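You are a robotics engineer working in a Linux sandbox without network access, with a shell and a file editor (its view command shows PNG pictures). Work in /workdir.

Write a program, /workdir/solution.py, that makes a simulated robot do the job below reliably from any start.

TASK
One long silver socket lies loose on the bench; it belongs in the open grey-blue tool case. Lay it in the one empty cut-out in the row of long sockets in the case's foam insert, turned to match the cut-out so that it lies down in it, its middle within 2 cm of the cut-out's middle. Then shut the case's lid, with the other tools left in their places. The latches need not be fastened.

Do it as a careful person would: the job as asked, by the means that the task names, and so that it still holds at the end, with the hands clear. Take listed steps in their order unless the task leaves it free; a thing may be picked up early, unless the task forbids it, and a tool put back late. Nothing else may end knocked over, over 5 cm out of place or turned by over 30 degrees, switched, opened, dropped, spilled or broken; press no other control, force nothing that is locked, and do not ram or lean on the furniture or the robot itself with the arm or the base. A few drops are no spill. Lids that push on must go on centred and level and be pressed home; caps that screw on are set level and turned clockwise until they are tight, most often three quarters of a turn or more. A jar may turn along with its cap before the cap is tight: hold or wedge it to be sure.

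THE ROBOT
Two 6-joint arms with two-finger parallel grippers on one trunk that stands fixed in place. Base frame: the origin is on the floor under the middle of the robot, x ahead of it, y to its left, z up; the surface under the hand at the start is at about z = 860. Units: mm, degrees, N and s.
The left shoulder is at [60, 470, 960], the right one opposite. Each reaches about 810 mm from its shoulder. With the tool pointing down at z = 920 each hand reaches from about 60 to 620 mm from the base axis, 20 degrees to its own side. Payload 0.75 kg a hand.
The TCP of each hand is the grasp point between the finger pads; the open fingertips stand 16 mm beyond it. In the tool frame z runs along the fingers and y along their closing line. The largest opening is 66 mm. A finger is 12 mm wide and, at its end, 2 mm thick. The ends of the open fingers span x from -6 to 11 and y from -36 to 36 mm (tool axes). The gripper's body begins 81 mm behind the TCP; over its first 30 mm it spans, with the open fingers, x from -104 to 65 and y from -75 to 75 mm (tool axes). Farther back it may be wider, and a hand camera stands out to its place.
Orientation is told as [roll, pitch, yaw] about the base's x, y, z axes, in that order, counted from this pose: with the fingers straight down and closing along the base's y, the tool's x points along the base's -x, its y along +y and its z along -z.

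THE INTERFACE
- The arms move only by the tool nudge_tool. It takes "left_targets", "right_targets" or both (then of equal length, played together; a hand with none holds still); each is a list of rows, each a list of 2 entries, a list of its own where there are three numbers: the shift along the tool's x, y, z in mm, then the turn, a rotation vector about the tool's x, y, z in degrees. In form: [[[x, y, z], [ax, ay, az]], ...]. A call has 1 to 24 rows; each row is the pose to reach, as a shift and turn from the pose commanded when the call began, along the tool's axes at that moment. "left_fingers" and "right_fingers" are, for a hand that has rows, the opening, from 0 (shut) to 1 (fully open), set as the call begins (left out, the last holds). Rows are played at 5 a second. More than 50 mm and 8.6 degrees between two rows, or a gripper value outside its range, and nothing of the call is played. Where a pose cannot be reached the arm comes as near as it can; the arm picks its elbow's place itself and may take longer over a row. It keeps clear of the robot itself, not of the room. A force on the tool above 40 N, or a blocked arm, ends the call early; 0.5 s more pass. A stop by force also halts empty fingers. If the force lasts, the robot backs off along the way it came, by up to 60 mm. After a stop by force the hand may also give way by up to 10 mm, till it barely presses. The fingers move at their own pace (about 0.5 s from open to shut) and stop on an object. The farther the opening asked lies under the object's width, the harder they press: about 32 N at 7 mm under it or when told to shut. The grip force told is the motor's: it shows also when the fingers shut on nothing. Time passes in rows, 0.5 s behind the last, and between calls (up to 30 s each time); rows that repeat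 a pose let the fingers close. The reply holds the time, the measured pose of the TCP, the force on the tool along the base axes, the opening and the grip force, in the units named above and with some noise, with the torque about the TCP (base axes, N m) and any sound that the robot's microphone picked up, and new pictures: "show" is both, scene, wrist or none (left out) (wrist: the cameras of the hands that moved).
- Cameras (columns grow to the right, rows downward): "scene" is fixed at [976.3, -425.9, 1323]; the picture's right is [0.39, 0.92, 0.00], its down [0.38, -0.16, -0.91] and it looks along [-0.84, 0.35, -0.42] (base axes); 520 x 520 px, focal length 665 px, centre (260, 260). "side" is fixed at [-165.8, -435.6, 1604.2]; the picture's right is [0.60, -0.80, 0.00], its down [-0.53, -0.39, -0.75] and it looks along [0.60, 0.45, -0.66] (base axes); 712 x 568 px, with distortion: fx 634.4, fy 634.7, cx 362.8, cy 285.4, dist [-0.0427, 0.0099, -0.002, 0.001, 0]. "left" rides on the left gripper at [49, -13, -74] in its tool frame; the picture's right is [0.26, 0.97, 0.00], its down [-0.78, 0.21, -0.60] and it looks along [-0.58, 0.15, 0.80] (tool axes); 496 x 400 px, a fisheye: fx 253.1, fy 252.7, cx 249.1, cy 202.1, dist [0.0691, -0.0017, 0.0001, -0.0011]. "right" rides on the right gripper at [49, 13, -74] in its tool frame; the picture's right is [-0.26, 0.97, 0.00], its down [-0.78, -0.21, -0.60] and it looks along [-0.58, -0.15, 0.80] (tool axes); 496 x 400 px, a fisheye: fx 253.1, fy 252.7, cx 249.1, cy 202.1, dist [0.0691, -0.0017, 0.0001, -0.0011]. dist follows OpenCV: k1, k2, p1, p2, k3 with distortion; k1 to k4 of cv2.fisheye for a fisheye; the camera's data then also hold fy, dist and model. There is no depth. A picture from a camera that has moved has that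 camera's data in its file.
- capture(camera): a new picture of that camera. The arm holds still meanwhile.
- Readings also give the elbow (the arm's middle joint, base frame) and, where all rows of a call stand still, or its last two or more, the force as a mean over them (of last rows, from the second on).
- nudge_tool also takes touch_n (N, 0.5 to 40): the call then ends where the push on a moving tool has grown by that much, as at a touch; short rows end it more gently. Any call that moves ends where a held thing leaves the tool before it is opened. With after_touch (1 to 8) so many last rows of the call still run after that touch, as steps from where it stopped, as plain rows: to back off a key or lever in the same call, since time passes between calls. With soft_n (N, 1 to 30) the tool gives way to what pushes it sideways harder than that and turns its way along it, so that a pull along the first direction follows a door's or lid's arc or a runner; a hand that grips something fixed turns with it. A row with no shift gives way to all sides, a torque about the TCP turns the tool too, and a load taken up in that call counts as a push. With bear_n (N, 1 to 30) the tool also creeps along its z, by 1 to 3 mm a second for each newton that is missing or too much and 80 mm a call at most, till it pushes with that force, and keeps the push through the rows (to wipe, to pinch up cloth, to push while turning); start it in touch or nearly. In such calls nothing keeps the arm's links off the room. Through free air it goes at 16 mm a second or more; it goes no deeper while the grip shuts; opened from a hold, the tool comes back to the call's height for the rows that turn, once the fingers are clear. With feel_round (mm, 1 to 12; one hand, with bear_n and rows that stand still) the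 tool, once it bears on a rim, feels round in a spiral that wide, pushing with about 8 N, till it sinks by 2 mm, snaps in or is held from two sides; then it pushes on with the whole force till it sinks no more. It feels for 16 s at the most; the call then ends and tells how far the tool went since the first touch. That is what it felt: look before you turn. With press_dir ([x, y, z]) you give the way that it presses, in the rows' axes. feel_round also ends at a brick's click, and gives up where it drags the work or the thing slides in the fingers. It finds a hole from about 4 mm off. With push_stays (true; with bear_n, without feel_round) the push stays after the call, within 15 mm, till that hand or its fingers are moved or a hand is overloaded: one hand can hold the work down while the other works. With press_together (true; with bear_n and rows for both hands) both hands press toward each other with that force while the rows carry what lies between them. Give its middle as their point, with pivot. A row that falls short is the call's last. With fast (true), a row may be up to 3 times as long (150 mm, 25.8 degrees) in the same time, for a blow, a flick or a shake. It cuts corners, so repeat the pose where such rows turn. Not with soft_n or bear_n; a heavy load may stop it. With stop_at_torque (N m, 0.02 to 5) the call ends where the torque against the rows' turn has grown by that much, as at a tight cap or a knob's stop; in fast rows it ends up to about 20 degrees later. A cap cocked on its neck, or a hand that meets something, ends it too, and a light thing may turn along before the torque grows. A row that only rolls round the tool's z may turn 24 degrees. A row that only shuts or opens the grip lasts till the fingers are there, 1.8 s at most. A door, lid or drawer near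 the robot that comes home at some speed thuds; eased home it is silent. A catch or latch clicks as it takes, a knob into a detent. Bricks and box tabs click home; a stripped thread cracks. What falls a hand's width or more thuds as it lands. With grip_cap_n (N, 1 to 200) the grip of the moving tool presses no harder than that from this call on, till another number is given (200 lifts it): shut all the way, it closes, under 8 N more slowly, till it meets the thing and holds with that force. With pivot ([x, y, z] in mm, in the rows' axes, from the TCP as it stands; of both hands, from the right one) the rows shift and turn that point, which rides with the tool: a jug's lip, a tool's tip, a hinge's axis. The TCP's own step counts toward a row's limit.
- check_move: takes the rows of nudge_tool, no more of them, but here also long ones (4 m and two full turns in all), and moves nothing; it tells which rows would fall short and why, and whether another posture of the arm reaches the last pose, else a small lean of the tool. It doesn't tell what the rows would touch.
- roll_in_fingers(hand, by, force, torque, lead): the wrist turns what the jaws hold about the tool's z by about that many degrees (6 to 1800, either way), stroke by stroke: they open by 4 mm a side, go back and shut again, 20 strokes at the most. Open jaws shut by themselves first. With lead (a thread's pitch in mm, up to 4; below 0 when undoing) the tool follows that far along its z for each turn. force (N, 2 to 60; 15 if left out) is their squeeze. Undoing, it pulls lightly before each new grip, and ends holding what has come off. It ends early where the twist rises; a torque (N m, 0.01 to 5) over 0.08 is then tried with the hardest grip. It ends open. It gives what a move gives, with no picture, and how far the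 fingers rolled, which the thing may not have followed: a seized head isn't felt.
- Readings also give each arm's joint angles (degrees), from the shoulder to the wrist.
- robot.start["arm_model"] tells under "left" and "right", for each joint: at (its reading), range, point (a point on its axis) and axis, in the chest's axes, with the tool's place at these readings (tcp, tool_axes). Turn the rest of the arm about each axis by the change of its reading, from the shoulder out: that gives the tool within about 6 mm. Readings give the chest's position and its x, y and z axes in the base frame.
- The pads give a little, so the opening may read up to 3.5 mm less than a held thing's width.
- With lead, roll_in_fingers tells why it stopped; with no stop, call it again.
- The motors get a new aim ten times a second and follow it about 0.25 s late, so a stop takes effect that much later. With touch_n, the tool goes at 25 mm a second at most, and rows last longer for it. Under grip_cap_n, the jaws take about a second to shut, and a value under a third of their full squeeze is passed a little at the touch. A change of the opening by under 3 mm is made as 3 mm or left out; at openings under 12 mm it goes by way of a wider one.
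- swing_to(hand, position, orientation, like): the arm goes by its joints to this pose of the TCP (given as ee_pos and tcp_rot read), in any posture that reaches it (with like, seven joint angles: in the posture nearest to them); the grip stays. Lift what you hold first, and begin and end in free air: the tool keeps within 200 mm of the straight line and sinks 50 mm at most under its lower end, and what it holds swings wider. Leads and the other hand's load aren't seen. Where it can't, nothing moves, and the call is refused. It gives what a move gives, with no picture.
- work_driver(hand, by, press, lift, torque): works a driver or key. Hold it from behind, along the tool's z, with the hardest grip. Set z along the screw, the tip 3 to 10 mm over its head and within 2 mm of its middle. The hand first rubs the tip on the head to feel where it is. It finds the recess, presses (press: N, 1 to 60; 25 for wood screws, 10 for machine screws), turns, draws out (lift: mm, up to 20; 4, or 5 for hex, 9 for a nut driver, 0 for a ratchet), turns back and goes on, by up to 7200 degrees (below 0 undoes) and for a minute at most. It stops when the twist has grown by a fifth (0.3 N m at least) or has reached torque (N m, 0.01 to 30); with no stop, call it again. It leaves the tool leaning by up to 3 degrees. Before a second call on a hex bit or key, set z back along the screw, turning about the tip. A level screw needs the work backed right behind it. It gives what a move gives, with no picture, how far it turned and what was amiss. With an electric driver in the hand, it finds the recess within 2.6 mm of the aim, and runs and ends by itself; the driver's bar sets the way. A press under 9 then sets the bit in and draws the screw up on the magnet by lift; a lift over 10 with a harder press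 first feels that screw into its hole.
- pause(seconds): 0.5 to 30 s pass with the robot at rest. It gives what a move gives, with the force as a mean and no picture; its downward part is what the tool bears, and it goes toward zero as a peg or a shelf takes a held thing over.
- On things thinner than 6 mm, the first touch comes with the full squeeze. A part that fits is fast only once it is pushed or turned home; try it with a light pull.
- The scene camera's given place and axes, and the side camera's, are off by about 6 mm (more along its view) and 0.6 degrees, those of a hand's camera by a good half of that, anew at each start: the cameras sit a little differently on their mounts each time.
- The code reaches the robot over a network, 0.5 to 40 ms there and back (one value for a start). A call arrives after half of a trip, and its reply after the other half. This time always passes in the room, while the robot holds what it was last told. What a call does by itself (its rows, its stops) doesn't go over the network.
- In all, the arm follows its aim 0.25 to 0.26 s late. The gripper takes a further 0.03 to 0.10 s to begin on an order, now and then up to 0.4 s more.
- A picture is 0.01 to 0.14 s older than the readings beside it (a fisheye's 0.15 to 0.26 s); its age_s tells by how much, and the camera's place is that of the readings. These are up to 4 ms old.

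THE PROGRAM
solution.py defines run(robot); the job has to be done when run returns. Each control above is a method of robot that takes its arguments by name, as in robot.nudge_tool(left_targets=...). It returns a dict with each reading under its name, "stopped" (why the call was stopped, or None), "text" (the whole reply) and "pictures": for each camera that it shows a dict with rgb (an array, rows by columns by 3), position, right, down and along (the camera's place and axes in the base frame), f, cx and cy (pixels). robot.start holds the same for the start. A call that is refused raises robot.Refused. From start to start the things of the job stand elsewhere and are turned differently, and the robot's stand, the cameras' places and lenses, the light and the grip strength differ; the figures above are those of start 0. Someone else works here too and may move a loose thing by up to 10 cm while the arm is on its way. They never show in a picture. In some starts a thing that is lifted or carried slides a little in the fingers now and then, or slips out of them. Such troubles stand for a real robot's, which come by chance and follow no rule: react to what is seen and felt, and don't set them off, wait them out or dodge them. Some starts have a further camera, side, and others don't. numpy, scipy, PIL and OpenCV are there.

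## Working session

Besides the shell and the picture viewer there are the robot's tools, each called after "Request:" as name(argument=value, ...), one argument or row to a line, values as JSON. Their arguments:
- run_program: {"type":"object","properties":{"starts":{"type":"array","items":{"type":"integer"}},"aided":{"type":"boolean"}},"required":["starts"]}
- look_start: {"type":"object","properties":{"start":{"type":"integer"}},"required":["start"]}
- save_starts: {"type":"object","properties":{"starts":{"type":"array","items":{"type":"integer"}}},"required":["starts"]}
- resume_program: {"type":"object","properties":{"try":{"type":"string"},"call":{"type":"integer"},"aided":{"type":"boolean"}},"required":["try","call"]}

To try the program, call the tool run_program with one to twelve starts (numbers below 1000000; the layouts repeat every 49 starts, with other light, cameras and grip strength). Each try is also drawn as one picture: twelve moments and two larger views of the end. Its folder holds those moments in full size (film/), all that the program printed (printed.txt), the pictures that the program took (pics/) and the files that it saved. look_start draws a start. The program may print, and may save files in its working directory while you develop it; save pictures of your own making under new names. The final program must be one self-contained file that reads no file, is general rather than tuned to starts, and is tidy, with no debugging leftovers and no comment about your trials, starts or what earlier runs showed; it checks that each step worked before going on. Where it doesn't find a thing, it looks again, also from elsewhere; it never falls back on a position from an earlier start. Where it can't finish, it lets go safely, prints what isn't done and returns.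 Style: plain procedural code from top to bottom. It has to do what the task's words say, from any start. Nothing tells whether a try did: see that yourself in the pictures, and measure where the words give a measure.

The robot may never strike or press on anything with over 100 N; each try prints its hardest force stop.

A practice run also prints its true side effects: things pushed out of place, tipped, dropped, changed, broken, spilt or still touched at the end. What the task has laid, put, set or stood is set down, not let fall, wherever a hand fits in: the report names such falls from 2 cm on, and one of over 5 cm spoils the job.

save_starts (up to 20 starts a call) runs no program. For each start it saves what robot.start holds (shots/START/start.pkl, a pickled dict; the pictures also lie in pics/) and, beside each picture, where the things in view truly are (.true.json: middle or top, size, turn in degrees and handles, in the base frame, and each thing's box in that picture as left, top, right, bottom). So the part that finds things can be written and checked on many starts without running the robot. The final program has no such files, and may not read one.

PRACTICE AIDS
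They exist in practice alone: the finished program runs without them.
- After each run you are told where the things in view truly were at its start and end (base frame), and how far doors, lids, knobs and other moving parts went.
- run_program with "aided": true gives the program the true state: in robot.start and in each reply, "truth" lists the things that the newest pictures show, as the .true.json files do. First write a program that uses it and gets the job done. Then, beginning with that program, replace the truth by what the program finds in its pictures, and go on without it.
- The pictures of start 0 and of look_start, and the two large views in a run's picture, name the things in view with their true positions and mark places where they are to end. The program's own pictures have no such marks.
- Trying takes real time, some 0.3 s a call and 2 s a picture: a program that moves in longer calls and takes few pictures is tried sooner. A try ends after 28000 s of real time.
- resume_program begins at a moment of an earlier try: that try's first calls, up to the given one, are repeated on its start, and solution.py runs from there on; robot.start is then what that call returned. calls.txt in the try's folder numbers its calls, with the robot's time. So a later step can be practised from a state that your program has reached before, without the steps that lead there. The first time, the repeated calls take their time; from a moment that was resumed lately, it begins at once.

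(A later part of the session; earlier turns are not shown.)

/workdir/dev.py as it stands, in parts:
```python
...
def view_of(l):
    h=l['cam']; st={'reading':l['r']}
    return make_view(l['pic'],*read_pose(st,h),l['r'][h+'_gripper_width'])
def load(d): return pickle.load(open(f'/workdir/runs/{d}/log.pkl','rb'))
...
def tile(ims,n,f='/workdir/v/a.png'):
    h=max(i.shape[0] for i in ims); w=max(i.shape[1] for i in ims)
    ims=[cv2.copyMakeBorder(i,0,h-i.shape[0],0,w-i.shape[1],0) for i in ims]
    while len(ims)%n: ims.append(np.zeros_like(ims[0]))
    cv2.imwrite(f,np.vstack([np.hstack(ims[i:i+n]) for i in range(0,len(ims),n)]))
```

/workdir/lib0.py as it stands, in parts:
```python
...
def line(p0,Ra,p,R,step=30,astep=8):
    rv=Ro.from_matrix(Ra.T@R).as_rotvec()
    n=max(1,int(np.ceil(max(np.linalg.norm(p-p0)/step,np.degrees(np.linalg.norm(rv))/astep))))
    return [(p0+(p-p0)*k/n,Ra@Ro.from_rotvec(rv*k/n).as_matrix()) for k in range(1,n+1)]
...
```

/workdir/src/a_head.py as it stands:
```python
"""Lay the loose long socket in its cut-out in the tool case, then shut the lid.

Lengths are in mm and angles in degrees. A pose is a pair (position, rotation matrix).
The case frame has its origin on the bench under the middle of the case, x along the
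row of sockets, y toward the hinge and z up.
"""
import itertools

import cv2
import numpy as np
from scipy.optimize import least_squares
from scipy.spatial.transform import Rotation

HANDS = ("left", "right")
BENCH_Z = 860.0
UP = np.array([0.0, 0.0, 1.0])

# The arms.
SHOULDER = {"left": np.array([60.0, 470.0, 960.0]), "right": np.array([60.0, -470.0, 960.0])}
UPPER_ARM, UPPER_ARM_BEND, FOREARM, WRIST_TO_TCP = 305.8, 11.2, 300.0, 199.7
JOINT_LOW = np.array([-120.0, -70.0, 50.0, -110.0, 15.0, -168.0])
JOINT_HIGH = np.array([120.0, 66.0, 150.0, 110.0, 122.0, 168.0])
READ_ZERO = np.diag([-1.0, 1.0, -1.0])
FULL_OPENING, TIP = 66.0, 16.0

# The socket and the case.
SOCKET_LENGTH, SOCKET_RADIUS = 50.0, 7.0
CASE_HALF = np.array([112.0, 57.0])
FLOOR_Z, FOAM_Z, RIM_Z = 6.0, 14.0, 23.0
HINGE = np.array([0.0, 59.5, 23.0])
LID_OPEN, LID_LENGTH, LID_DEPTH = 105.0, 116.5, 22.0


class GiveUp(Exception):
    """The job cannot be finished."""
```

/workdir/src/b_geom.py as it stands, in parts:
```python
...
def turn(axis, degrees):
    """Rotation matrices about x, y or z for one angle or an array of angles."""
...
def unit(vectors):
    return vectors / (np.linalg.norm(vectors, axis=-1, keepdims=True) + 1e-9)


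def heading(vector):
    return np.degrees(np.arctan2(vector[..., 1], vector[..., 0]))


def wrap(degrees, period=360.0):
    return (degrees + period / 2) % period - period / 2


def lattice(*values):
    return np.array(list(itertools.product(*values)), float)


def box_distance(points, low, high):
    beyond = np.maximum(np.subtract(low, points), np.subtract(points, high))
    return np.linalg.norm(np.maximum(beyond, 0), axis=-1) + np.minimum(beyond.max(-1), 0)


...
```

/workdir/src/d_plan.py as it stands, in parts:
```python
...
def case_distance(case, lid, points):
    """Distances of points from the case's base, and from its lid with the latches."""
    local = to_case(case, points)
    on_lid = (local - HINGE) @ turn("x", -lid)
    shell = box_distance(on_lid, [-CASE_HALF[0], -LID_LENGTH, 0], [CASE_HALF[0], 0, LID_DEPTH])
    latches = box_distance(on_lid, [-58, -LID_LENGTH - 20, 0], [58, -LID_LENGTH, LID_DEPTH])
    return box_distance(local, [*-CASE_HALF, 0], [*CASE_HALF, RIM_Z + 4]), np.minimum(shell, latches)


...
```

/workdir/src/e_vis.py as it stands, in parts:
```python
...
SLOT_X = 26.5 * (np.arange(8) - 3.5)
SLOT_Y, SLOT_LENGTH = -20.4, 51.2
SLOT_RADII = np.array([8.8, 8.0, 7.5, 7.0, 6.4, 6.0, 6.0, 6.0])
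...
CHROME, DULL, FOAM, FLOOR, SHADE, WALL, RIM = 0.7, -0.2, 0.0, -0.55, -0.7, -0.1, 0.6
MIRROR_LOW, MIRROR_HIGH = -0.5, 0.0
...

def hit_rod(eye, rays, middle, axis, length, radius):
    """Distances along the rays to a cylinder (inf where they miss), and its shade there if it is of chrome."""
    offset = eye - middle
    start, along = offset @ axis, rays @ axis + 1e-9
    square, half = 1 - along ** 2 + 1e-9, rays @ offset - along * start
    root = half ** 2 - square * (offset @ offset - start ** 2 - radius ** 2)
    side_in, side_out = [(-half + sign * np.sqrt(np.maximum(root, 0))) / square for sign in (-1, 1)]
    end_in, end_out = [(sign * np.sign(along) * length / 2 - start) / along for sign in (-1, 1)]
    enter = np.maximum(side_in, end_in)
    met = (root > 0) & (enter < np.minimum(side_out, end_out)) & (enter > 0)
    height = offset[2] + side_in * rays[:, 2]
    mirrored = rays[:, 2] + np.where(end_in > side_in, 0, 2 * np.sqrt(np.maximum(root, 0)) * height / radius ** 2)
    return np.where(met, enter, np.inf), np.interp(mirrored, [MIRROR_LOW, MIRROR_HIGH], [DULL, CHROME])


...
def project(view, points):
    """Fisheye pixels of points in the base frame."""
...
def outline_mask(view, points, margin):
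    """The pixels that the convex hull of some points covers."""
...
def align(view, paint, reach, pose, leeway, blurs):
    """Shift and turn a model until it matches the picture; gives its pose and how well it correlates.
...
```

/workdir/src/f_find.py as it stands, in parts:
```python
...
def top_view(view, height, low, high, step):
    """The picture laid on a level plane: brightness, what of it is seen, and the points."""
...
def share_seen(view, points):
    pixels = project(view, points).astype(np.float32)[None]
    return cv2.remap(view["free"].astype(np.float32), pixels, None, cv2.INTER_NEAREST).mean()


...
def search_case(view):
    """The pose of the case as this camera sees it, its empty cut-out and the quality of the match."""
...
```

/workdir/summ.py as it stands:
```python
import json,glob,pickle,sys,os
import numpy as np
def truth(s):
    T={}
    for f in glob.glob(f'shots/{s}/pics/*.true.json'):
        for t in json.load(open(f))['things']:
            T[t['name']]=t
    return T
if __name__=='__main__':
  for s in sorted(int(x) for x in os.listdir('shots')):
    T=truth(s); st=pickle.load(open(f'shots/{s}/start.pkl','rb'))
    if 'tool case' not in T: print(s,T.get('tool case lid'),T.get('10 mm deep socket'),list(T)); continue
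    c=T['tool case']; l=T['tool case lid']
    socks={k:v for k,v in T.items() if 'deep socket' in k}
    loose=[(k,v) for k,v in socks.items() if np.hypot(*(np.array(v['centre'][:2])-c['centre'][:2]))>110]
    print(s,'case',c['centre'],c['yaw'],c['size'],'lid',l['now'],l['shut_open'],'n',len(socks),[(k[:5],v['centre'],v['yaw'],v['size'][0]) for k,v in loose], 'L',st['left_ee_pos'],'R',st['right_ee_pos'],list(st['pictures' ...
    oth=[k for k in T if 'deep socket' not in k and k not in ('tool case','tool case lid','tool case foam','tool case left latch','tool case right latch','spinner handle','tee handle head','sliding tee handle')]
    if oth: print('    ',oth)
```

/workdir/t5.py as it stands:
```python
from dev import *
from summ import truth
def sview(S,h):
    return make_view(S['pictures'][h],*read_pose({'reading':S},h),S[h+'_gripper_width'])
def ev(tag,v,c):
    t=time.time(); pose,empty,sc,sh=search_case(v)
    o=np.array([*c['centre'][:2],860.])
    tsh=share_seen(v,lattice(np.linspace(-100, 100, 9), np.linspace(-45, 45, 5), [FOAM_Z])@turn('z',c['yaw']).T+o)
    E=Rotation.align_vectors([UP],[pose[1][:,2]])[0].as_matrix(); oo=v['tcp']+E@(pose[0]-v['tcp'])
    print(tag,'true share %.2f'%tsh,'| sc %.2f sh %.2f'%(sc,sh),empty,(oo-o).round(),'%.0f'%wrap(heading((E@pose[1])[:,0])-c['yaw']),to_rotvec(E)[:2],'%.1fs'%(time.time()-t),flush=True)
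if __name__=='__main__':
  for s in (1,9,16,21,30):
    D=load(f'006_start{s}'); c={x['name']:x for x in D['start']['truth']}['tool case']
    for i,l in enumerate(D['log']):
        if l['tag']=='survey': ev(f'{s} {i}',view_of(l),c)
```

```bash
cd /workdir && tail -n 2 cal.txt | cut -c1-1500; cat >> src/f_find.py <<'E'


def socket_guesses(view, low, high):
    """Places and headings where something bright, of a socket's size, lies alone on the bench."""
    step = 1.5
    grey, seen, points = top_view(view, BENCH_Z + SOCKET_RADIUS, low, high, step)
    x, y = np.meshgrid(*[np.arange(-45, 46, step)] * 2)
    yaws, contrasts = np.arange(0, 180, 10), []
    for yaw in yaws:
        along, across = np.moveaxis(np.dstack([x, y]) @ turn("z", yaw)[:2, :2], -1, 0)
        means = []
        for ahead, aside, length, breadth in ((-10, 0, 20, 9), (10, 0, 20, 9), (0, -15, 40, 8), (0, 15, 40, 8),
                                              (0, -26, 40, 12), (0, 26, 40, 12), (-37, 0, 12, 12), (37, 0, 12, 12)):
            box = ((np.abs(along - ahead) <= length / 2) & (np.abs(across - aside) <= breadth / 2)).astype(np.float32)
            share = cv2.filter2D(seen, -1, box / box.sum(), borderType=cv2.BORDER_CONSTANT)
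            mean = cv2.filter2D(grey * seen, -1, box / box.sum(), borderType=cv2.BORDER_CONSTANT) / (share + 1e-4)
            means.append(np.where(share > (0.8 if len(means) < 2 else 0.15), mean, -9.0))
        around = np.sort(means[2:], axis=0)
        contrasts.append(np.where(around[1] > -9, np.minimum(*means[:2]) - around[-1], -9.0))
    contrast = np.max(contrasts, axis=0)
    rows, columns = np.nonzero((contrast > 0.12) & (contrast >= cv2.dilate(contrast, np.ones((21, 21), np.uint8))))
    order = np.argsort(-contrast[rows, columns])[:6]
    return [(points[row, column], yaws[np.argmax([layer[row, column] for layer in contrasts])],contrast[row,column])
            for row, column in zip(rows[order], columns[order])]


def fit_socket(view, pose, leeway=(12, 12, 12, 0.01, 3, 15)):
    return align(view, paint_socket, 45, pose, np.array(leeway), (3, 2, 1.2, 0.8))
E
cat > t7.py <<'E'
from t5 import *
def ev2(tag,v,S):
    t=time.time(); G=socket_guesses(v,(150,-560),(600,480)); out=''
    vis=share_seen(v,S+lattice([-25,0,25],[0],[0]))
    for p,yaw,c in G:
        pose,sc=fit_socket(v,(p,turn('z',yaw)))
        out+=' | c%.2f s%.2f %s y%.0f'%(c,sc,(pose[0]-S).round().astype(int),wrap(heading(pose[1][:,0]),180))
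    print(tag,'vis%.1f'%vis,'%.0f'%np.linalg.norm(S-v['eye']),out,'%.1fs'%(time.time()-t))
for s in (1,9,16,21,30):
    D=load(f'006_start{s}'); S=np.array({x['name']:x for x in D['start']['truth']}['10 mm deep socket']['centre'])
    for i,l in enumerate(D['log']):
        if l['tag']!='case' and (s in(9,21) or l['tag']=='survey'): ev2(f'{s} {i}',view_of(l),S)
E
python t7.py
```

```text
0.76656985 {'MIRROR_LOW': -0.3, 'MIRROR_HIGH': 0.1, 'DULL': -0.1, 'FOAM_Z': 13.4, 'RIM_Z': 24.6, 'FLOOR_Z': 6.0, 'hx': 112.6, 'hy': 54.6, 'SLOT_Y': -20.4, 'SLOT_LENGTH': 51.8, 'FLOOR': -0.55, 'SHADE': -0.7, 'WALL': -0.1, 'RIM': 0.7, 'r0': 8.8, 'x0': -92.75, 'r1': 8.0, 'x1': -66.25, 'r2': 7.5, 'x2': -39.75, 'r3': 7.0, 'x3': -13.25, 'r4': 6.4, 'x4': 13.25, 'r5': 6.0, 'x5': 39.75, 'r6': 6.0, 'x6': 66.25, 'r7': 6.0, 'x7': 92.75, 'c00': -102.2, 'c01': 16.5, 'c02': 8.5, 'c03': 22.0, 'c10': -102.9, 'c11': 52.4, 'c12': 26.9, 'c13': 50.6, 'c20': 56.4, 'c21': 102.1, 'c22': 31.0, 'c23': 46.0, 'm00': -42.4, 'm01': 15.4, 'm02': 12.4, 'l0': 114.4, 'rr0': 2.4, 's0': 0.7, 'm10': -94.4, 'm11': 37.0, 'm12': 17.6, 'l1': 8.5, 'rr1': 10.0, 's1': 0.85, 'm20': -59.8, 'm21': 37.5, 'm22': 14.4, 'l2': 70.6, 'rr2': 10.8, 's2': -0.1, 'm30': -18.1, 'm31': 37.0, 'm32': 18.1, 'l3': 12.0, 'rr3': 8.0, 's3': 0.8, 'm40': 19.4, 'm41': 36.7, 'm42': 17.0, 'l4': 61.6, 'rr4': 3.5, 's4': 0.7, 'm50': 79.0, 'm51': 39.3, 'm52': 13.7, 'l5': 38.8, 'rr5': 4.4, 's5': 0.4, 'm60': -43.6, 'm61': 16.0, 'm62': 21.7, 'l6': 7.0, 'rr6': 4.6, 's6': 0.75}
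round 1 0.78436565
1 0 vis1.0 377  | c0.22 s0.81 [-4 -8 -1] y-3 | c0.17 s0.35 [-118  298    1] y-56 | c0.13 s0.45 [232 179  -4] y32 | c0.13 s0.49 [111  81  -2] y-28 | c0.13 s0.48 [135 145  -4] y-62 | c0.12 s0.50 [ 47 321  -1] y27 1.8s
1 1 vis1.0 335  | c0.79 s0.93 [-6 -4  0] y-3 | c0.25 s0.58 [251  39  -4] y-82 | c0.15 s0.55 [108  79  -3] y-26 | c0.14 s0.40 [242 309  -6] y51 | c0.14 s0.58 [ 92 420  -1] y-45 | c0.13 s0.52 [188  31  -4] y9 1.8s
1 6 vis1.0 434  | c0.75 s0.90 [6 2 6] y-3 | c0.45 s0.48 [ 112 -102    0] y-15 | c0.44 s0.44 [ 61 -73  -2] y-13 | c0.40 s0.43 [ 91 -90   1] y-15 | c0.36 s0.52 [  23 -258    4] y-31 | c0.29 s0.58 [ 164 -147    1] y-69 1.7s
1 7 vis1.0 346  | c0.94 s0.94 [ 0  1 13] y-2 | c0.73 s0.70 [ -51 -278    7] y55 | c0.68 s0.59 [ -22 -201    2] y-43 | c0.43 s0.48 [ 191 -300    3] y-51 | c0.38 s0.61 [  28 -234    2] y-37 | c0.32 s0.51 [ 112 -297   -1] y-31 1.8s
9 0 vis1.0 397  | c0.83 s0.45 [  80 -261   -6] y-52 | c0.40 s0.17 [ 105 -287    3] y-11 | c0.34 s0.49 [-108  361    5] y68 | c0.18 s0.34 [-110  318    0] y16 | c0.17 s0.80 [ 33 -29  -4] y-4 | c0.16 s0.36 [-23 -60  -5] y69 1.8s
9 1 vis1.0 365  | c0.55 s0.85 [ 21 -17   4] y-1 | c0.32 s0.40 [-108  234    1] y83 | c0.21 s0.57 [-96 297  -2] y86 | c0.19 s0.26 [-88 325  -3] y53 | c0.18 s0.07 [-139  314   -2] y-48 | c0.14 s0.57 [146  74  -2] y-26 1.8s
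9 2 vis1.0 239  | c0.52 s0.29 [-98  43   0] y48 | c0.52 s0.91 [ 5 -9 -8] y-1 | c0.44 s0.27 [-101 -111   -3] y49 | c0.33 s0.37 [  57 -328   -2] y69 | c0.29 s0.28 [-101  -67   -2] y-52 | c0.25 s0.31 [77 -3 -2] y-64 1.8s
9 3 vis1.0 203  | c0.51 s0.21 [  42 -226   -2] y-14 | c0.51 s0.81 [11 -9  1] y1 | c0.19 s0.36 [-10 -12   1] y14 | c0.15 s0.34 [   8 -148   -3] y-32 | c0.15 s0.51 [171 -42  -1] y-89 | c0.12 s0.39 [ 45 240  -5] y53 1.8s
9 4 vis0.7 187  | c0.69 s0.81 [ 13 -12  -2] y-1 | c0.19 s0.54 [  62 -207   -4] y68 | c0.15 s0.44 [155  21  -1] y-33 | c0.14 s0.11 [  26 -119   -1] y-35 | c0.12 s0.25 [-32  53 -11] y-14 | c0.12 s0.19 [ 97 -95  -1] y-19 1.8s
9 5 vis1.0 204  | c0.55 s0.39 [  78 -288   -2] y17 | c0.54 s0.21 [  41 -230   -2] y-15 | c0.47 s0.79 [ 12 -10  -6] y-0 | c0.31 s0.37 [  82 -253   -5] y-38 | c0.20 s0.32 [  11 -154   -7] y-39 | c0.14 s0.41 [ 45 239  -4] y47 1.8s
9 6 vis1.0 456  | c0.81 s0.56 [-124 -460    4] y-69 | c0.54 s0.60 [ 128 -264    1] y-30 | c0.45 s0.32 [  51 -215   -5] y-3 | c0.38 s0.81 [ 15 -24   1] y-1 | c0.29 s0.38 [ 204 -263   -1] y-63 | c0.28 s0.61 [  58 -291    2] y61 1.7s
9 7 vis1.0 368  | c0.60 s0.88 [ 18 -18   0] y-4 | c0.38 s0.40 [ 123 -278    1] y-23 | c0.35 s0.32 [  46 -231   -6] y-3 | c0.33 s0.67 [  79 -204   -3] y-10 | c0.30 s0.14 [-154 -460   -2] y49 | c0.26 s0.68 [ 182 -388   -3] y56 1.7s
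9 8 vis0.7 119  | c0.54 s0.86 [ 5 -5 -3] y-2 | c0.35 s0.18 [-16 -37  -1] y19 | c0.15 s0.12 [  10 -117  -12] y18 | c0.14 s0.26 [ 26  85 -11] y7 | c0.13 s0.26 [100 -18  -5] y89 2.0s
9 9 vis1.0 155  | c0.64 s0.22 [-97  95  -5] y-63 | c0.63 s0.85 [  1  -2 -11] y-1 | c0.59 s0.13 [-95  44   6] y-75 | c0.56 s0.10 [-101    7    3] y64 | c0.18 s0.31 [74  8 -7] y22 | c0.13 s0.13 [142 -33  -3] y68 1.9s
9 10 vis1.0 156  | c0.76 s0.16 [-94  71  -1] y-66 | c0.65 s0.87 [  2  -3 -11] y-1 | c0.15 s0.15 [150 -29  -6] y55 | c0.13 s0.24 [-48  48  -8] y55 1.9s
9 11 vis1.0 160  | c0.66 s0.87 [  2  -4 -11] y-1 | c0.62 s0.16 [-95  66   1] y-56 | c0.48 s0.09 [-105  -16    0] y54 | c0.13 s0.13 [-46  63 -18] y54 | c0.12 s0.13 [146 -31  -6] y65 2.1s
16 0 vis1.0 360  | c0.58 s0.95 [-10   1  -4] y1 | c0.55 s0.66 [ 110 -235   -3] y26 | c0.54 s0.74 [  86 -249   -2] y32 | c0.43 s0.60 [212  66  -3] y-87 | c0.32 s0.48 [ 113 -196   -3] y48 | c0.27 s0.64 [ 184 -236   -3] y42 2.0s
16 1 vis1.0 341  | c0.86 s0.91 [-12  -2   3] y1 | c0.49 s0.45 [219  28  -4] y55 | c0.48 s0.41 [214  -6  -1] y52 | c0.29 s0.80 [222 232  -2] y87 | c0.28 s0.47 [218  53   0] y-63 | c0.27 s0.30 [219 318   0] y80 2.1s
16 6 vis0.3 466  | c0.84 s0.66 [ 246 -278    2] y34 | c0.65 s0.66 [185 -69  -2] y-68 | c0.38 s0.42 [ 133 -343    2] y51 | c0.36 s0.38 [ 170 -317    1] y1 | c0.31 s0.41 [186  36  -4] y-84 | c0.28 s0.29 [ 207 -303   -3] y56 2.1s
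16 7 vis1.0 358  | c0.70 s0.77 [ 161 -448    1] y35 | c0.60 s0.91 [-34 -13   0] y4 | c0.39 s0.75 [ 127 -142    0] y-62 | c0.37 s0.54 [  12 -277   -1] y32 | c0.35 s0.59 [  83 -235   -3] y33 | c0.31 s0.74 [ 122 -141    5] y-64 2.2s
21 0 vis1.0 386  | c0.43 s0.49 [-113  367    7] y73 | c0.42 s0.41 [  98 -159   -8] y-56 | c0.35 s0.41 [  86 -233   -6] y-71 | c0.33 s0.87 [8 6 2] y-1 | c0.28 s0.59 [ 137 -179   -1] y-88 | c0.28 s0.53 [  70 -167   -4] y79 2.0s
21 1 vis1.0 364  | c0.53 s0.85 [-2  3  9] y0 | c0.35 s0.41 [-122  226    6] y87 | c0.30 s0.51 [-112  271   -1] y86 | c0.23 s0.46 [   6 -249   -3] y-14 | c0.20 s0.51 [ -52 -214   -1] y50 | c0.19 s0.17 [-156  292   -1] y-49 2.1s
21 2 vis1.0 166  | c0.81 s0.18 [-102 -154    0] y60 | c0.54 s0.16 [-103  -97    4] y-67 | c0.54 s0.19 [-100  -73    6] y-70 | c0.39 s0.73 [ -2   1 -17] y-2 | c0.25 s0.45 [104 -98   1] y-73 | c0.12 s0.32 [18 -3 -3] y-16 2.1s
21 3 vis1.0 180  | c0.90 s0.57 [-103   43    2] y-89 | c0.56 s0.58 [-100  -62    5] y88 | c0.55 s0.90 [ 3  5 -3] y-2 | c0.39 s0.24 [ 108 -173   -1] y-86 | c0.26 s0.20 [  29 -189   -7] y-70 | c0.25 s0.29 [  72 -156   -8] y-48 2.1s
21 4 vis1.0 146  | c0.77 s0.21 [-105  -13    1] y65 | c0.60 s0.31 [  83 -165    2] y-38 | c0.51 s0.91 [ 1  3 -3] y-2 | c0.19 s0.18 [32 -3  2] y-27 | c0.19 s0.52 [  12 -142    1] y-13 | c0.18 s0.22 [ 58 -26  -3] y88 2.3s
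21 5 vis1.0 139  | c0.78 s0.64 [-87 -24  15] y-89 | c0.72 s0.68 [-83   8  19] y90 | c0.37 s0.85 [-2  1 -4] y-2 | c0.19 s0.21 [58  2 -7] y86 | c0.15 s0.07 [-23 -33  -3] y56 | c0.14 s0.42 [20  3 -1] y1 2.3s
21 6 vis1.0 487  | c0.78 s0.91 [-5  9  7] y1 | c0.63 s0.61 [-129 -470    2] y-66 | c0.45 s0.56 [  85 -215   -1] y74 | c0.42 s0.66 [  79 -259   -2] y84 | c0.38 s0.26 [-140 -398    0] y34 | c0.27 s0.36 [  95 -134   -1] y-76 2.1s
21 7 vis1.0 389  | c0.64 s0.92 [-5  9  4] y0 | c0.56 s0.65 [  77 -241   -1] y82 | c0.46 s0.35 [  88 -145   -3] y-65 | c0.26 s0.52 [  72 -287   -2] y77 | c0.25 s0.56 [  83 -207    1] y74 | c0.24 s0.37 [  87 -182   -2] y61 2.1s
21 8 vis1.0 136  | c0.80 s0.58 [-109   58   -3] y84 | c0.76 s0.87 [-3  0  3] y1 | c0.75 s0.67 [-110   27   -4] y85 | c0.16 s0.17 [ 74  24 -14] y-84 | c0.16 s0.28 [155 -26  -6] y-83 | c0.13 s0.20 [-50  80  -5] y68 2.3s
21 9 vis1.0 160  | c0.89 s0.28 [  38 -159    0] y-11 | c0.80 s0.32 [-111  192   -4] y-59 | c0.69 s0.18 [-107   44    3] y70 | c0.69 s0.17 [-111  170    3] y67 | c0.68 s0.18 [-109  141    4] y67 | c0.59 s0.14 [-109   95    4] y69 2.2s
21 10 vis1.0 159  | c1.05 s0.38 [  27 -146   13] y-9 | c0.70 s0.28 [-110  181   -2] y-56 | c0.61 s0.12 [-110   29    3] y61 | c0.52 s0.16 [-111  128    4] y63 | c0.52 s0.15 [-107   73    3] y-60 | c0.35 s0.70 [ 2  1 -2] y1 2.3s
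21 11 vis1.0 139  | c0.85 s0.89 [-2 -1  5] y0 | c0.77 s0.54 [-122   64  -18] y83 | c0.76 s0.58 [-124   16  -20] y79 | c0.52 s0.44 [-121   39  -17] y81 | c0.18 s0.19 [ 74  19 -12] y90 | c0.13 s0.22 [150 -30  -2] y82 2.3s
30 0 vis1.0 349  | c0.61 s0.90 [0 8 2] y-1 | c0.43 s0.38 [236 250  -1] y-48 | c0.42 s0.31 [  17 -160   -5] y-48 | c0.33 s0.50 [  31 -240    2] y-77 | c0.29 s0.48 [  80 -329   -6] y-65 | c0.27 s0.10 [-125  215   -1] y-69 2.2s
30 1 vis1.0 358  | c0.82 s0.92 [-3  4  8] y-0 | c0.70 s0.56 [251 -29  -1] y-60 | c0.67 s0.47 [252   8  -1] y54 | c0.37 s0.49 [  34 -229    0] y-86 | c0.35 s0.50 [  21 -169    7] y-73 | c0.24 s0.55 [  72 -263   -3] y-80 2.1s
30 6 vis0.0 502  | c0.88 s0.81 [ 230 -314    2] y-87 | c0.49 s0.61 [  16 -247   -2] y-84 | c0.39 s0.21 [ -28 -196   -2] y76 | c0.32 s0.68 [  20 -271   -4] y-83 | c0.26 s0.28 [ -18 -225   -1] y-56 | c0.23 s0.20 [ -35 -283   -2] y58 2.1s
30 7 vis0.3 378  | c0.91 s0.63 [ 217 -269    0] y-75 | c0.87 s0.67 [ 222 -300   -1] y-77 | c0.40 s0.49 [  27 -316    0] y-82 | c0.35 s0.16 [ -37 -211   -1] y84 | c0.32 s0.59 [ 234 -391   -2] y88 | c0.32 s0.52 [  15 -235    2] y-87 2.1s
```

```bash
cd /workdir && cat > t8.py <<'E'
from t5 import *
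ims=[]
for s,i in ((9,7),(21,7),(21,1),(1,7)):
    D=load(f'006_start{s}'); c={x['name']:x for x in D['start']['truth']}['tool case']; l=D['log'][i]; v=view_of(l)
    pose,empty,sc,sh=search_case(v)
    o=np.array([*c['centre'][:2],860.]); R=turn('z',c['yaw'])
    x,y=np.meshgrid(np.arange(100,900,2.),np.arange(700,-700,-2.)); P=np.dstack([x,y,0*x+860])
    px=project(v,((P-o)@R)@pose[1].T+pose[0]).astype(np.float32)
    im=cv2.remap((255*(l['pic']['rgb'][:,:,::-1]/255.)**0.7).astype(np.uint8),px,None,cv2.INTER_LINEAR)
    for X in range(200,900,100): cv2.line(im,((X-100)//2,0),((X-100)//2,700),(0,0,255)); cv2.putText(im,str(X),((X-100)//2,12),0,.4,(0,255,255))
    for Y in range(-600,700,200): cv2.line(im,(0,(700-Y)//2),(400,(700-Y)//2),(0,0,255)); cv2.putText(im,str(Y),(0,(700-Y)//2),0,.4,(0,255,255))
    ims.append(im)
tile(ims,4)
E
python t8.py; tail -n 2 cal.txt | cut -c1-1500
```

```text
round 2 0.79424006
0.7973553 {'MIRROR_LOW': -0.36, 'MIRROR_HIGH': 0.28, 'DULL': -0.16, 'FOAM_Z': 13.04, 'RIM_Z': 24.6, 'FLOOR_Z': 6.0, 'hx': 112.6, 'hy': 53.88, 'SLOT_Y': -20.4, 'SLOT_LENGTH': 51.8, 'FLOOR': -0.49, 'SHADE': -0.7, 'WALL': -0.16, 'RIM': 0.88, 'r0': 8.8, 'x0': -92.75, 'r1': 8.0, 'x1': -66.25, 'r2': 7.5, 'x2': -39.75, 'r3': 7.0, 'x3': -13.25, 'r4': 6.4, 'x4': 13.25, 'r5': 6.0, 'x5': 39.75, 'r6': 6.0, 'x6': 66.25, 'r7': 6.0, 'x7': 92.75, 'c00': -102.56, 'c01': 16.14, 'c02': 8.5, 'c03': 22.36, 'c10': -102.54, 'c11': 52.4, 'c12': 26.9, 'c13': 50.6, 'c20': 56.4, 'c21': 102.46, 'c22': 30.64, 'c23': 46.36, 'm00': -42.76, 'm01': 15.4, 'm02': 12.4, 'l0': 114.76, 'rr0': 2.76, 's0': 0.7, 'm10': -94.04, 'm11': 37.0, 'm12': 17.24, 'l1': 7.78, 'rr1': 10.0, 's1': 0.85, 'm20': -60.88, 'm21': 37.5, 'm22': 14.4, 'l2': 70.6, 'rr2': 10.8, 's2': -0.16, 'm30': -18.1, 'm31': 37.0, 'm32': 17.74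, 'l3': 12.0, 'rr3': 8.0, 's3': 0.74, 'm40': 19.04, 'm41': 36.34, 'm42': 16.64, 'l4': 61.6, 'rr4': 3.86, 's4': 0.7, 'm50': 78.64, 'm51': 38.58, 'm52': 14.78, 'l5': 39.16, 'rr5': 4.4, 's5': 0.4, 'm60': -43.24, 'm61': 15.64, 'm62': 22.42, 'l6': 7.0, 'rr6': 4.6, 's6': 0.75}
```

View /workdir/v/a.png

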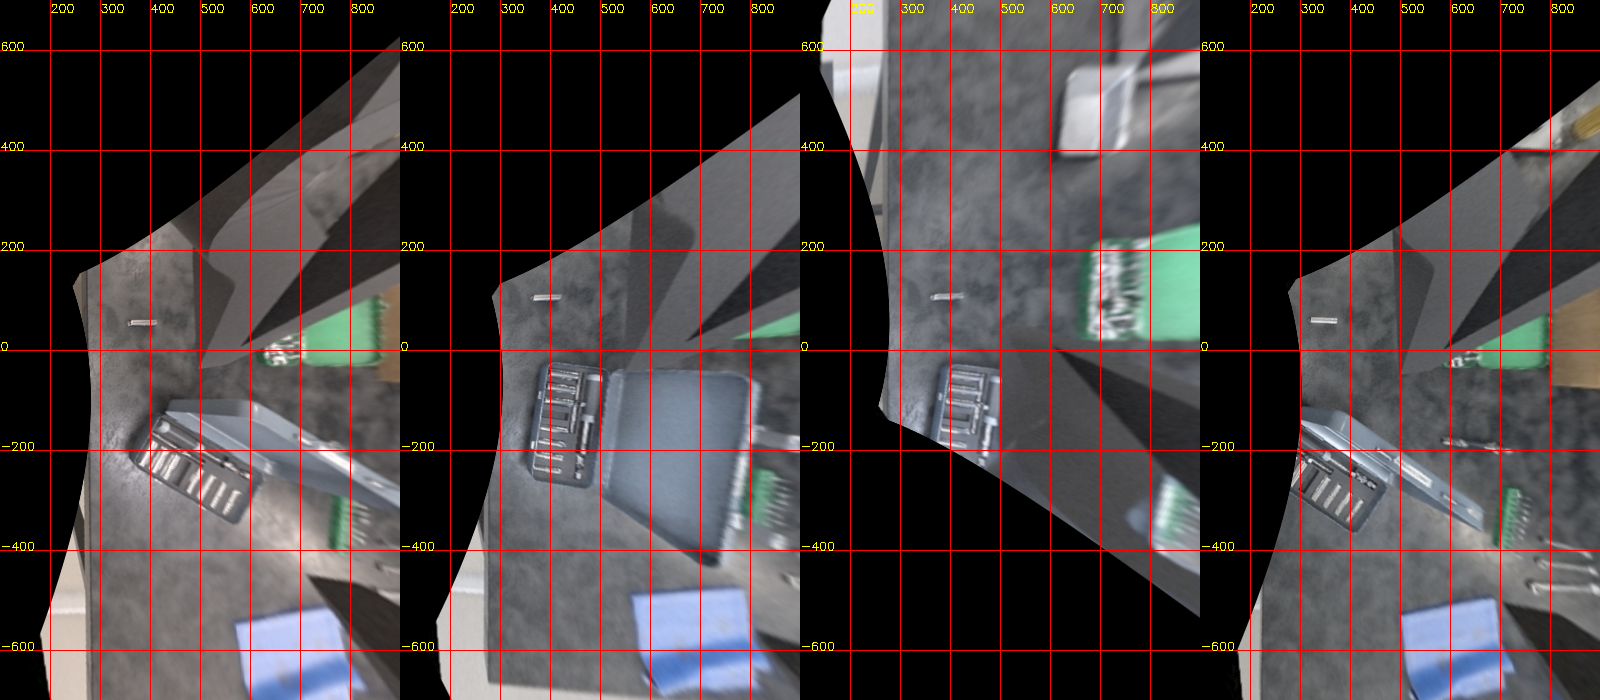

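```bash
cd /workdir && python - <<'E'
s=open('src/e_vis.py').read()
a=s.index('SLOT_Y, SLOT_LENGTH'); b=s.index('def hit_rod')
s=s[:a]+'''SLOT_Y, SLOT_LENGTH = -20.4, 51.8
SLOT_RADII = np.array([8.8, 8.0, 7.5, 7.0, 6.4, 6.0, 6.0, 6.0])
TOOL_CUTOUTS = [(-102.5, 16.2, 8.5, 22.3), (-102.5, 52.4, 26.9, 50.6), (56.4, 102.5, 30.7, 46.3)]
CHROME, FOAM, FLOOR, SHADE, WALL, RIM = 0.7, 0.0, -0.5, -0.7, -0.15, 0.8
TOOL_RODS = [((-42.8, 15.4, 12.4), 114.8, 2.8, CHROME), ((-94.0, 37.0, 17.2), 8.0, 10.0, 0.85),
             ((-60.0, 37.5, 14.4), 70.6, 10.8, -0.15), ((-18.0, 37.0, 17.7), 12.0, 8.0, 0.75),
             ((19.0, 36.4, 16.7), 61.6, 3.8, CHROME), ((78.7, 38.6, 14.5), 39.0, 4.4, 0.4),
             ((-43.2, 15.6, 22.4), 7.0, 4.6, 0.75)]


'''+s[b:]
s=s.replace("np.interp(mirrored, [MIRROR_LOW, MIRROR_HIGH], [DULL, CHROME])","np.interp(mirrored, [-0.4, 0.2], [WALL, CHROME])")
open('src/e_vis.py','w').write(s)
s=open('src/a_head.py').read()
s=s.replace("np.array([112.0, 57.0])","np.array([112.6, 54.2])").replace("6.0, 14.0, 23.0","6.0, 13.3, 24.6").replace("from scipy.optimize import least_squares\n","")
open('src/a_head.py','w').write(s)
s=open('src/d_plan.py').read()
s=s.replace("box_distance(local, [*-CASE_HALF, 0], [*CASE_HALF, RIM_Z + 4])","box_distance(local, [*-CASE_HALF - [0, 5], 0], [*CASE_HALF + [0, 5], RIM_Z + 3])")
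open('src/d_plan.py','w').write(s)
s=open('src/f_find.py').read()
s=s[:s.index('def socket_guesses')]+'''def without_case(view, pose, lid):
    """The view without the pixels that show the case."""
    base = lattice([-117, 117], [-62, 62], [0, RIM_Z])
    shell = lattice([-117, 117], [-LID_LENGTH - 22, 0], [-3, LID_DEPTH + 3]) @ turn("x", -lid).T + HINGE
    free = view["free"].copy()
    for corners in (base, shell):
        points = corners @ pose[1].T + pose[0]
        if (unit(points - view["eye"]) @ view["axes"][:, 2]).max() > 0.3:
            free &= ~outline_mask(view, points, 1)
    return dict(view, free=free)


def socket_guesses(view, low, high):
    """Places and headings where something bright, of a socket's size, lies alone on the bench."""
    step = 2.0
    grey, seen, points = top_view(view, BENCH_Z + SOCKET_RADIUS, low, high, step)
    x, y = np.meshgrid(*[np.arange(-44, 45, step)] * 2)
    yaws, contrasts = np.arange(0, 180, 15), []
    for yaw in yaws:
        along, across = np.moveaxis(np.dstack([x, y]) @ turn("z", yaw)[:2, :2], -1, 0)
        means = []
        for ahead, aside, length in ((-10, 0, 20), (10, 0, 20), (0, -14, 40), (0, 14, 40), (-36, 0, 12), (36, 0, 12)):
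            box = ((np.abs(along - ahead) <= length / 2) & (np.abs(across - aside) <= 4.5)).astype(np.float32)
            share, total = [cv2.filter2D(image, -1, box / box.sum(), borderType=cv2.BORDER_CONSTANT)
                            for image in (seen, grey * seen)]
            means.append(np.where(share > (0.7 if len(means) < 2 else 0.15), total / (share + 1e-4), np.nan))
        sides, ends = np.fmax(*means[2:4]), np.fmax(*means[4:])
        contrasts.append(np.nan_to_num(np.minimum(*means[:2]) - (2 * sides + ends) / 3))
    contrast = np.max(contrasts, axis=0)
    rows, columns = np.nonzero((contrast > 0.15) & (contrast >= cv2.dilate(contrast, np.ones((17, 17), np.uint8))))
    order = np.argsort(-contrast[rows, columns])[:8]
    return [(points[row, column], turn("z", yaws[np.argmax([layer[row, column] for layer in contrasts])]))
            for row, column in zip(rows[order], columns[order])]


def fit_socket(view, pose, leeway=(12, 12, 12, 0.01, 3, 15)):
    """Align the socket's model, with the dark streaks on the chrome filled in."""
    size = 1 + 2 * int(2.0 * view["focal"][0] / np.linalg.norm(pose[0] - view["eye"]))
    filled = cv2.morphologyEx(view["grey"], cv2.MORPH_CLOSE, cv2.getStructuringElement(cv2.MORPH_ELLIPSE, (size, size)))
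    return align(dict(view, grey=filled), paint_socket, 45, pose, np.array(leeway), (3, 2, 1.2, 0.8))
'''
open('src/f_find.py','w').write(s)
E
cat > t7.py <<'E'
from t5 import *
import dev
def ev2(tag,v,S,c):
    t=time.time()
    pose,empty,sc,sh=search_case(v)
    if sc<.55 or sh<.25: pose=(np.array([*c['centre'][:2],860.]),turn('z',c['yaw']))
    v=without_case(v,pose,105)
    G=socket_guesses(v,(200,-560),(580,480)); out=''
    vis=share_seen(v,S+lattice([-25,0,25],[0],[0]))
    F=sorted([fit_socket(v,g) for g in G],key=lambda f:-f[1])
    for pose,sc in F[:2]:
        out+=' | s%.2f %s y%.0f'%(sc,(pose[0]-S).round().astype(int),wrap(heading(pose[1][:,0]),180))
    print((tag+' vis%.1f'%vis+' %.0f'%np.linalg.norm(S-v['eye'])+out).ljust(80))
for s in (1,9,16,21,30):
    D=load(f'006_start{s}'); T={x['name']:x for x in D['start']['truth']}; S=np.array(T['10 mm deep socket']['centre'])
    for i,l in enumerate(D['log']):
        if l['tag']!='case': ev2(f'{s} {i}',view_of(l),S,T['tool case'])
E
python t7.py | paste - -
```

```text
1 0 vis1.0 377 | s0.83 [-6 -6  2] y-3 | s0.54 [-125  334    3] y77              	1 1 vis1.0 335 | s0.93 [-11  -4  10] y-3 | s0.62 [241  38   3] y88              
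1 2 vis1.0 157 | s0.87 [3 3 2] y-2 | s0.68 [-131   54   -6] y90                 	1 3 vis1.0 215 | s0.87 [ 7  0 -7] y-2 | s0.61 [-129  -24    5] y89              
1 4 vis1.0 165 | s0.84 [-5 -2  4] y-3 | s0.60 [225  97  -1] y-81                	1 5 vis1.0 140 | s0.89 [-5 -4  7] y-2 | s0.46 [148 -40  -1] y-76                
1 6 vis1.0 434 | s0.91 [ 4 -1 10] y-3 | s0.67 [ 165 -598    2] y-79             	1 7 vis1.0 346 | s0.94 [-4 -1 20] y-2 | s0.63 [ 207 -260    0] y-59             
1 8 vis1.0 190 | s0.94 [-1 -5 -2] y-2 | s0.57 [-135  125   -2] y86              	1 9 vis1.0 195 | s0.91 [ 0 -6 -1] y-3 | s0.60 [-134   97   -3] y86              
1 10 vis1.0 219 | s0.83 [ 4  6 -2] y-2 | s0.68 [-102   34   -8] y88             	1 11 vis1.0 161 | s0.92 [-10   2   8] y-2 | s0.46 [140 -25  -2] y-83            
9 0 vis1.0 397 | s0.57 [-104  119    9] y-90 | s0.34 [-103  367    0] y78       	9 1 vis1.0 365 | s0.87 [ 13 -17  14] y-0 | s0.67 [-103  165   -1] y-89          
9 2 vis1.0 239 | s0.91 [ 6 -9 -4] y-1 | s0.31 [-102  -55    1] y57              	9 3 vis1.0 203 | s0.85 [ 9 -9  7] y1 | s0.61 [-93  99   2] y-90                 
9 4 vis0.7 187 | s0.85 [ 11 -12   4] y-1 | s0.68 [   0 -139   13] y-66          	9 5 vis1.0 204 | s0.81 [  8 -11   7] y0 | s0.78 [-91  83  27] y89               
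9 6 vis1.0 456 | s0.85 [ 15 -24   1] y-1 | s0.58 [-114 -263    9] y88           	9 7 vis1.0 368 | s0.89 [ 11 -20   9] y-4 | s0.74 [-123 -353    2] y-84          
9 8 vis0.7 119 | s0.85 [ 2 -5  1] y-2 | s0.32 [110   5  -4] y27                 	9 9 vis1.0 155 | s0.94 [  1  -2 -10] y1 | s0.66 [-169   49   -9] y88            
9 10 vis1.0 156 | s0.93 [  2  -4 -10] y-1 | s0.24 [-175   77  -11] y-27         	9 11 vis1.0 160 | s0.93 [  2  -4 -10] y-0 | s0.30 [-161   84    1] y-45         
16 0 vis1.0 360 | s0.95 [-12   3   1] y1 | s0.74 [218 285  -4] y-88             	16 1 vis1.0 341 | s0.91 [-14  -3   7] y1 | s0.68 [223 237  -3] y89              
16 2 vis1.0 147 | s0.90 [-7 -6 -1] y4 | s0.44 [200  21   4] y-86                	16 3 vis1.0 212 | s0.93 [-8  4  2] y2 | s0.61 [-113  155   -2] y85              
16 4 vis1.0 155 | s0.90 [ -1 -11   9] y5 | s0.41 [167 -77  -4] y80              	16 5 vis1.0 179 | s0.93 [-4  4  8] y-1 | s0.33 [223   5   2] y53                
16 6 vis0.3 466 | s0.63 [185 -70  -2] y-70 | s0.61 [233  55  -3] y61            	16 7 vis1.0 358 | s0.92 [-37 -15   5] y4 | s0.53 [-116 -573   -1] y-78          
16 8 vis1.0 165 | s0.94 [-2 -6  4] y3 | s0.54 [232   4   3] y-86                	16 9 vis1.0 188 | s0.82 [-1  1  4] y2 | s0.58 [-99  30   3] y-85                
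16 10 vis1.0 159 | s0.94 [-1 -6  3] y2 | s0.49 [225  10   6] y-85               	16 11 vis1.0 149 | s0.80 [ 1 -1  4] y2 | s0.80 [ 1 -1  4] y2                    
21 0 vis1.0 386 | s0.88 [5 7 5] y-1 | s0.63 [145 300  -2] y-59                  	21 1 vis1.0 364 | s0.87 [-6  1 15] y0 | s0.64 [-147  263   -3] y84              
21 2 vis1.0 166 | s0.83 [ 0  1 -9] y-2 | s0.63 [-163  -46    1] y-90            	21 3 vis1.0 180 | s0.93 [5 6 2] y-1 | s0.61 [-101  -63    4] y89                
21 4 vis1.0 146 | s0.91 [1 4 0] y-3 | s0.74 [-174  -28   -9] y87                	21 5 vis1.0 139 | s0.88 [-2  3 -2] y-4 | s0.71 [-78  11  23] y89                
21 6 vis1.0 487 | s0.92 [-6  8  8] y0 | s0.73 [144 152  -3] y-26                	21 7 vis1.0 389 | s0.93 [-9  6 10] y1 | s0.67 [-130 -463   -5] y-85             
21 8 vis1.0 136 | s0.94 [-3 -1  4] y3 | s0.68 [-103   27    3] y85              	21 9 vis1.0 160 | s0.86 [2 1 2] y1 | s0.69 [-172   38    3] y90                 
21 10 vis1.0 159 | s0.84 [2 1 3] y1 | s0.67 [-172   31    4] y90                	21 11 vis1.0 139 | s0.93 [-2 -1  6] y1 | s0.64 [-124   24  -20] y79             
30 0 vis1.0 349 | s0.91 [-3  9  8] y-1 | s0.65 [242  13   2] y85                	30 1 vis1.0 358 | s0.93 [-8  0 16] y-0 | s0.61 [243 -12   1] y90                
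30 2 vis1.0 134 | s0.88 [-4  4  2] y0 | s0.60 [-130  -26   -1] y-87             	30 3 vis1.0 222 | s0.87 [ 4 10  0] y-0 | s0.68 [-104   44  -11] y89             
30 4 vis1.0 172 | s0.90 [-3  5  2] y-0 | s0.61 [-130   10   11] y-88            	30 5 vis1.0 136 | s0.88 [-3  4  2] y1 | s0.58 [-127    2    1] y-88             
30 6 vis0.0 502 | s0.65 [ 147 -701    3] y6 | s0.53 [ 223 -557   -4] y-4        	30 7 vis0.3 378 | s0.94 [-126 -603    1] y88 | s0.78 [11  3  7] y67             
```

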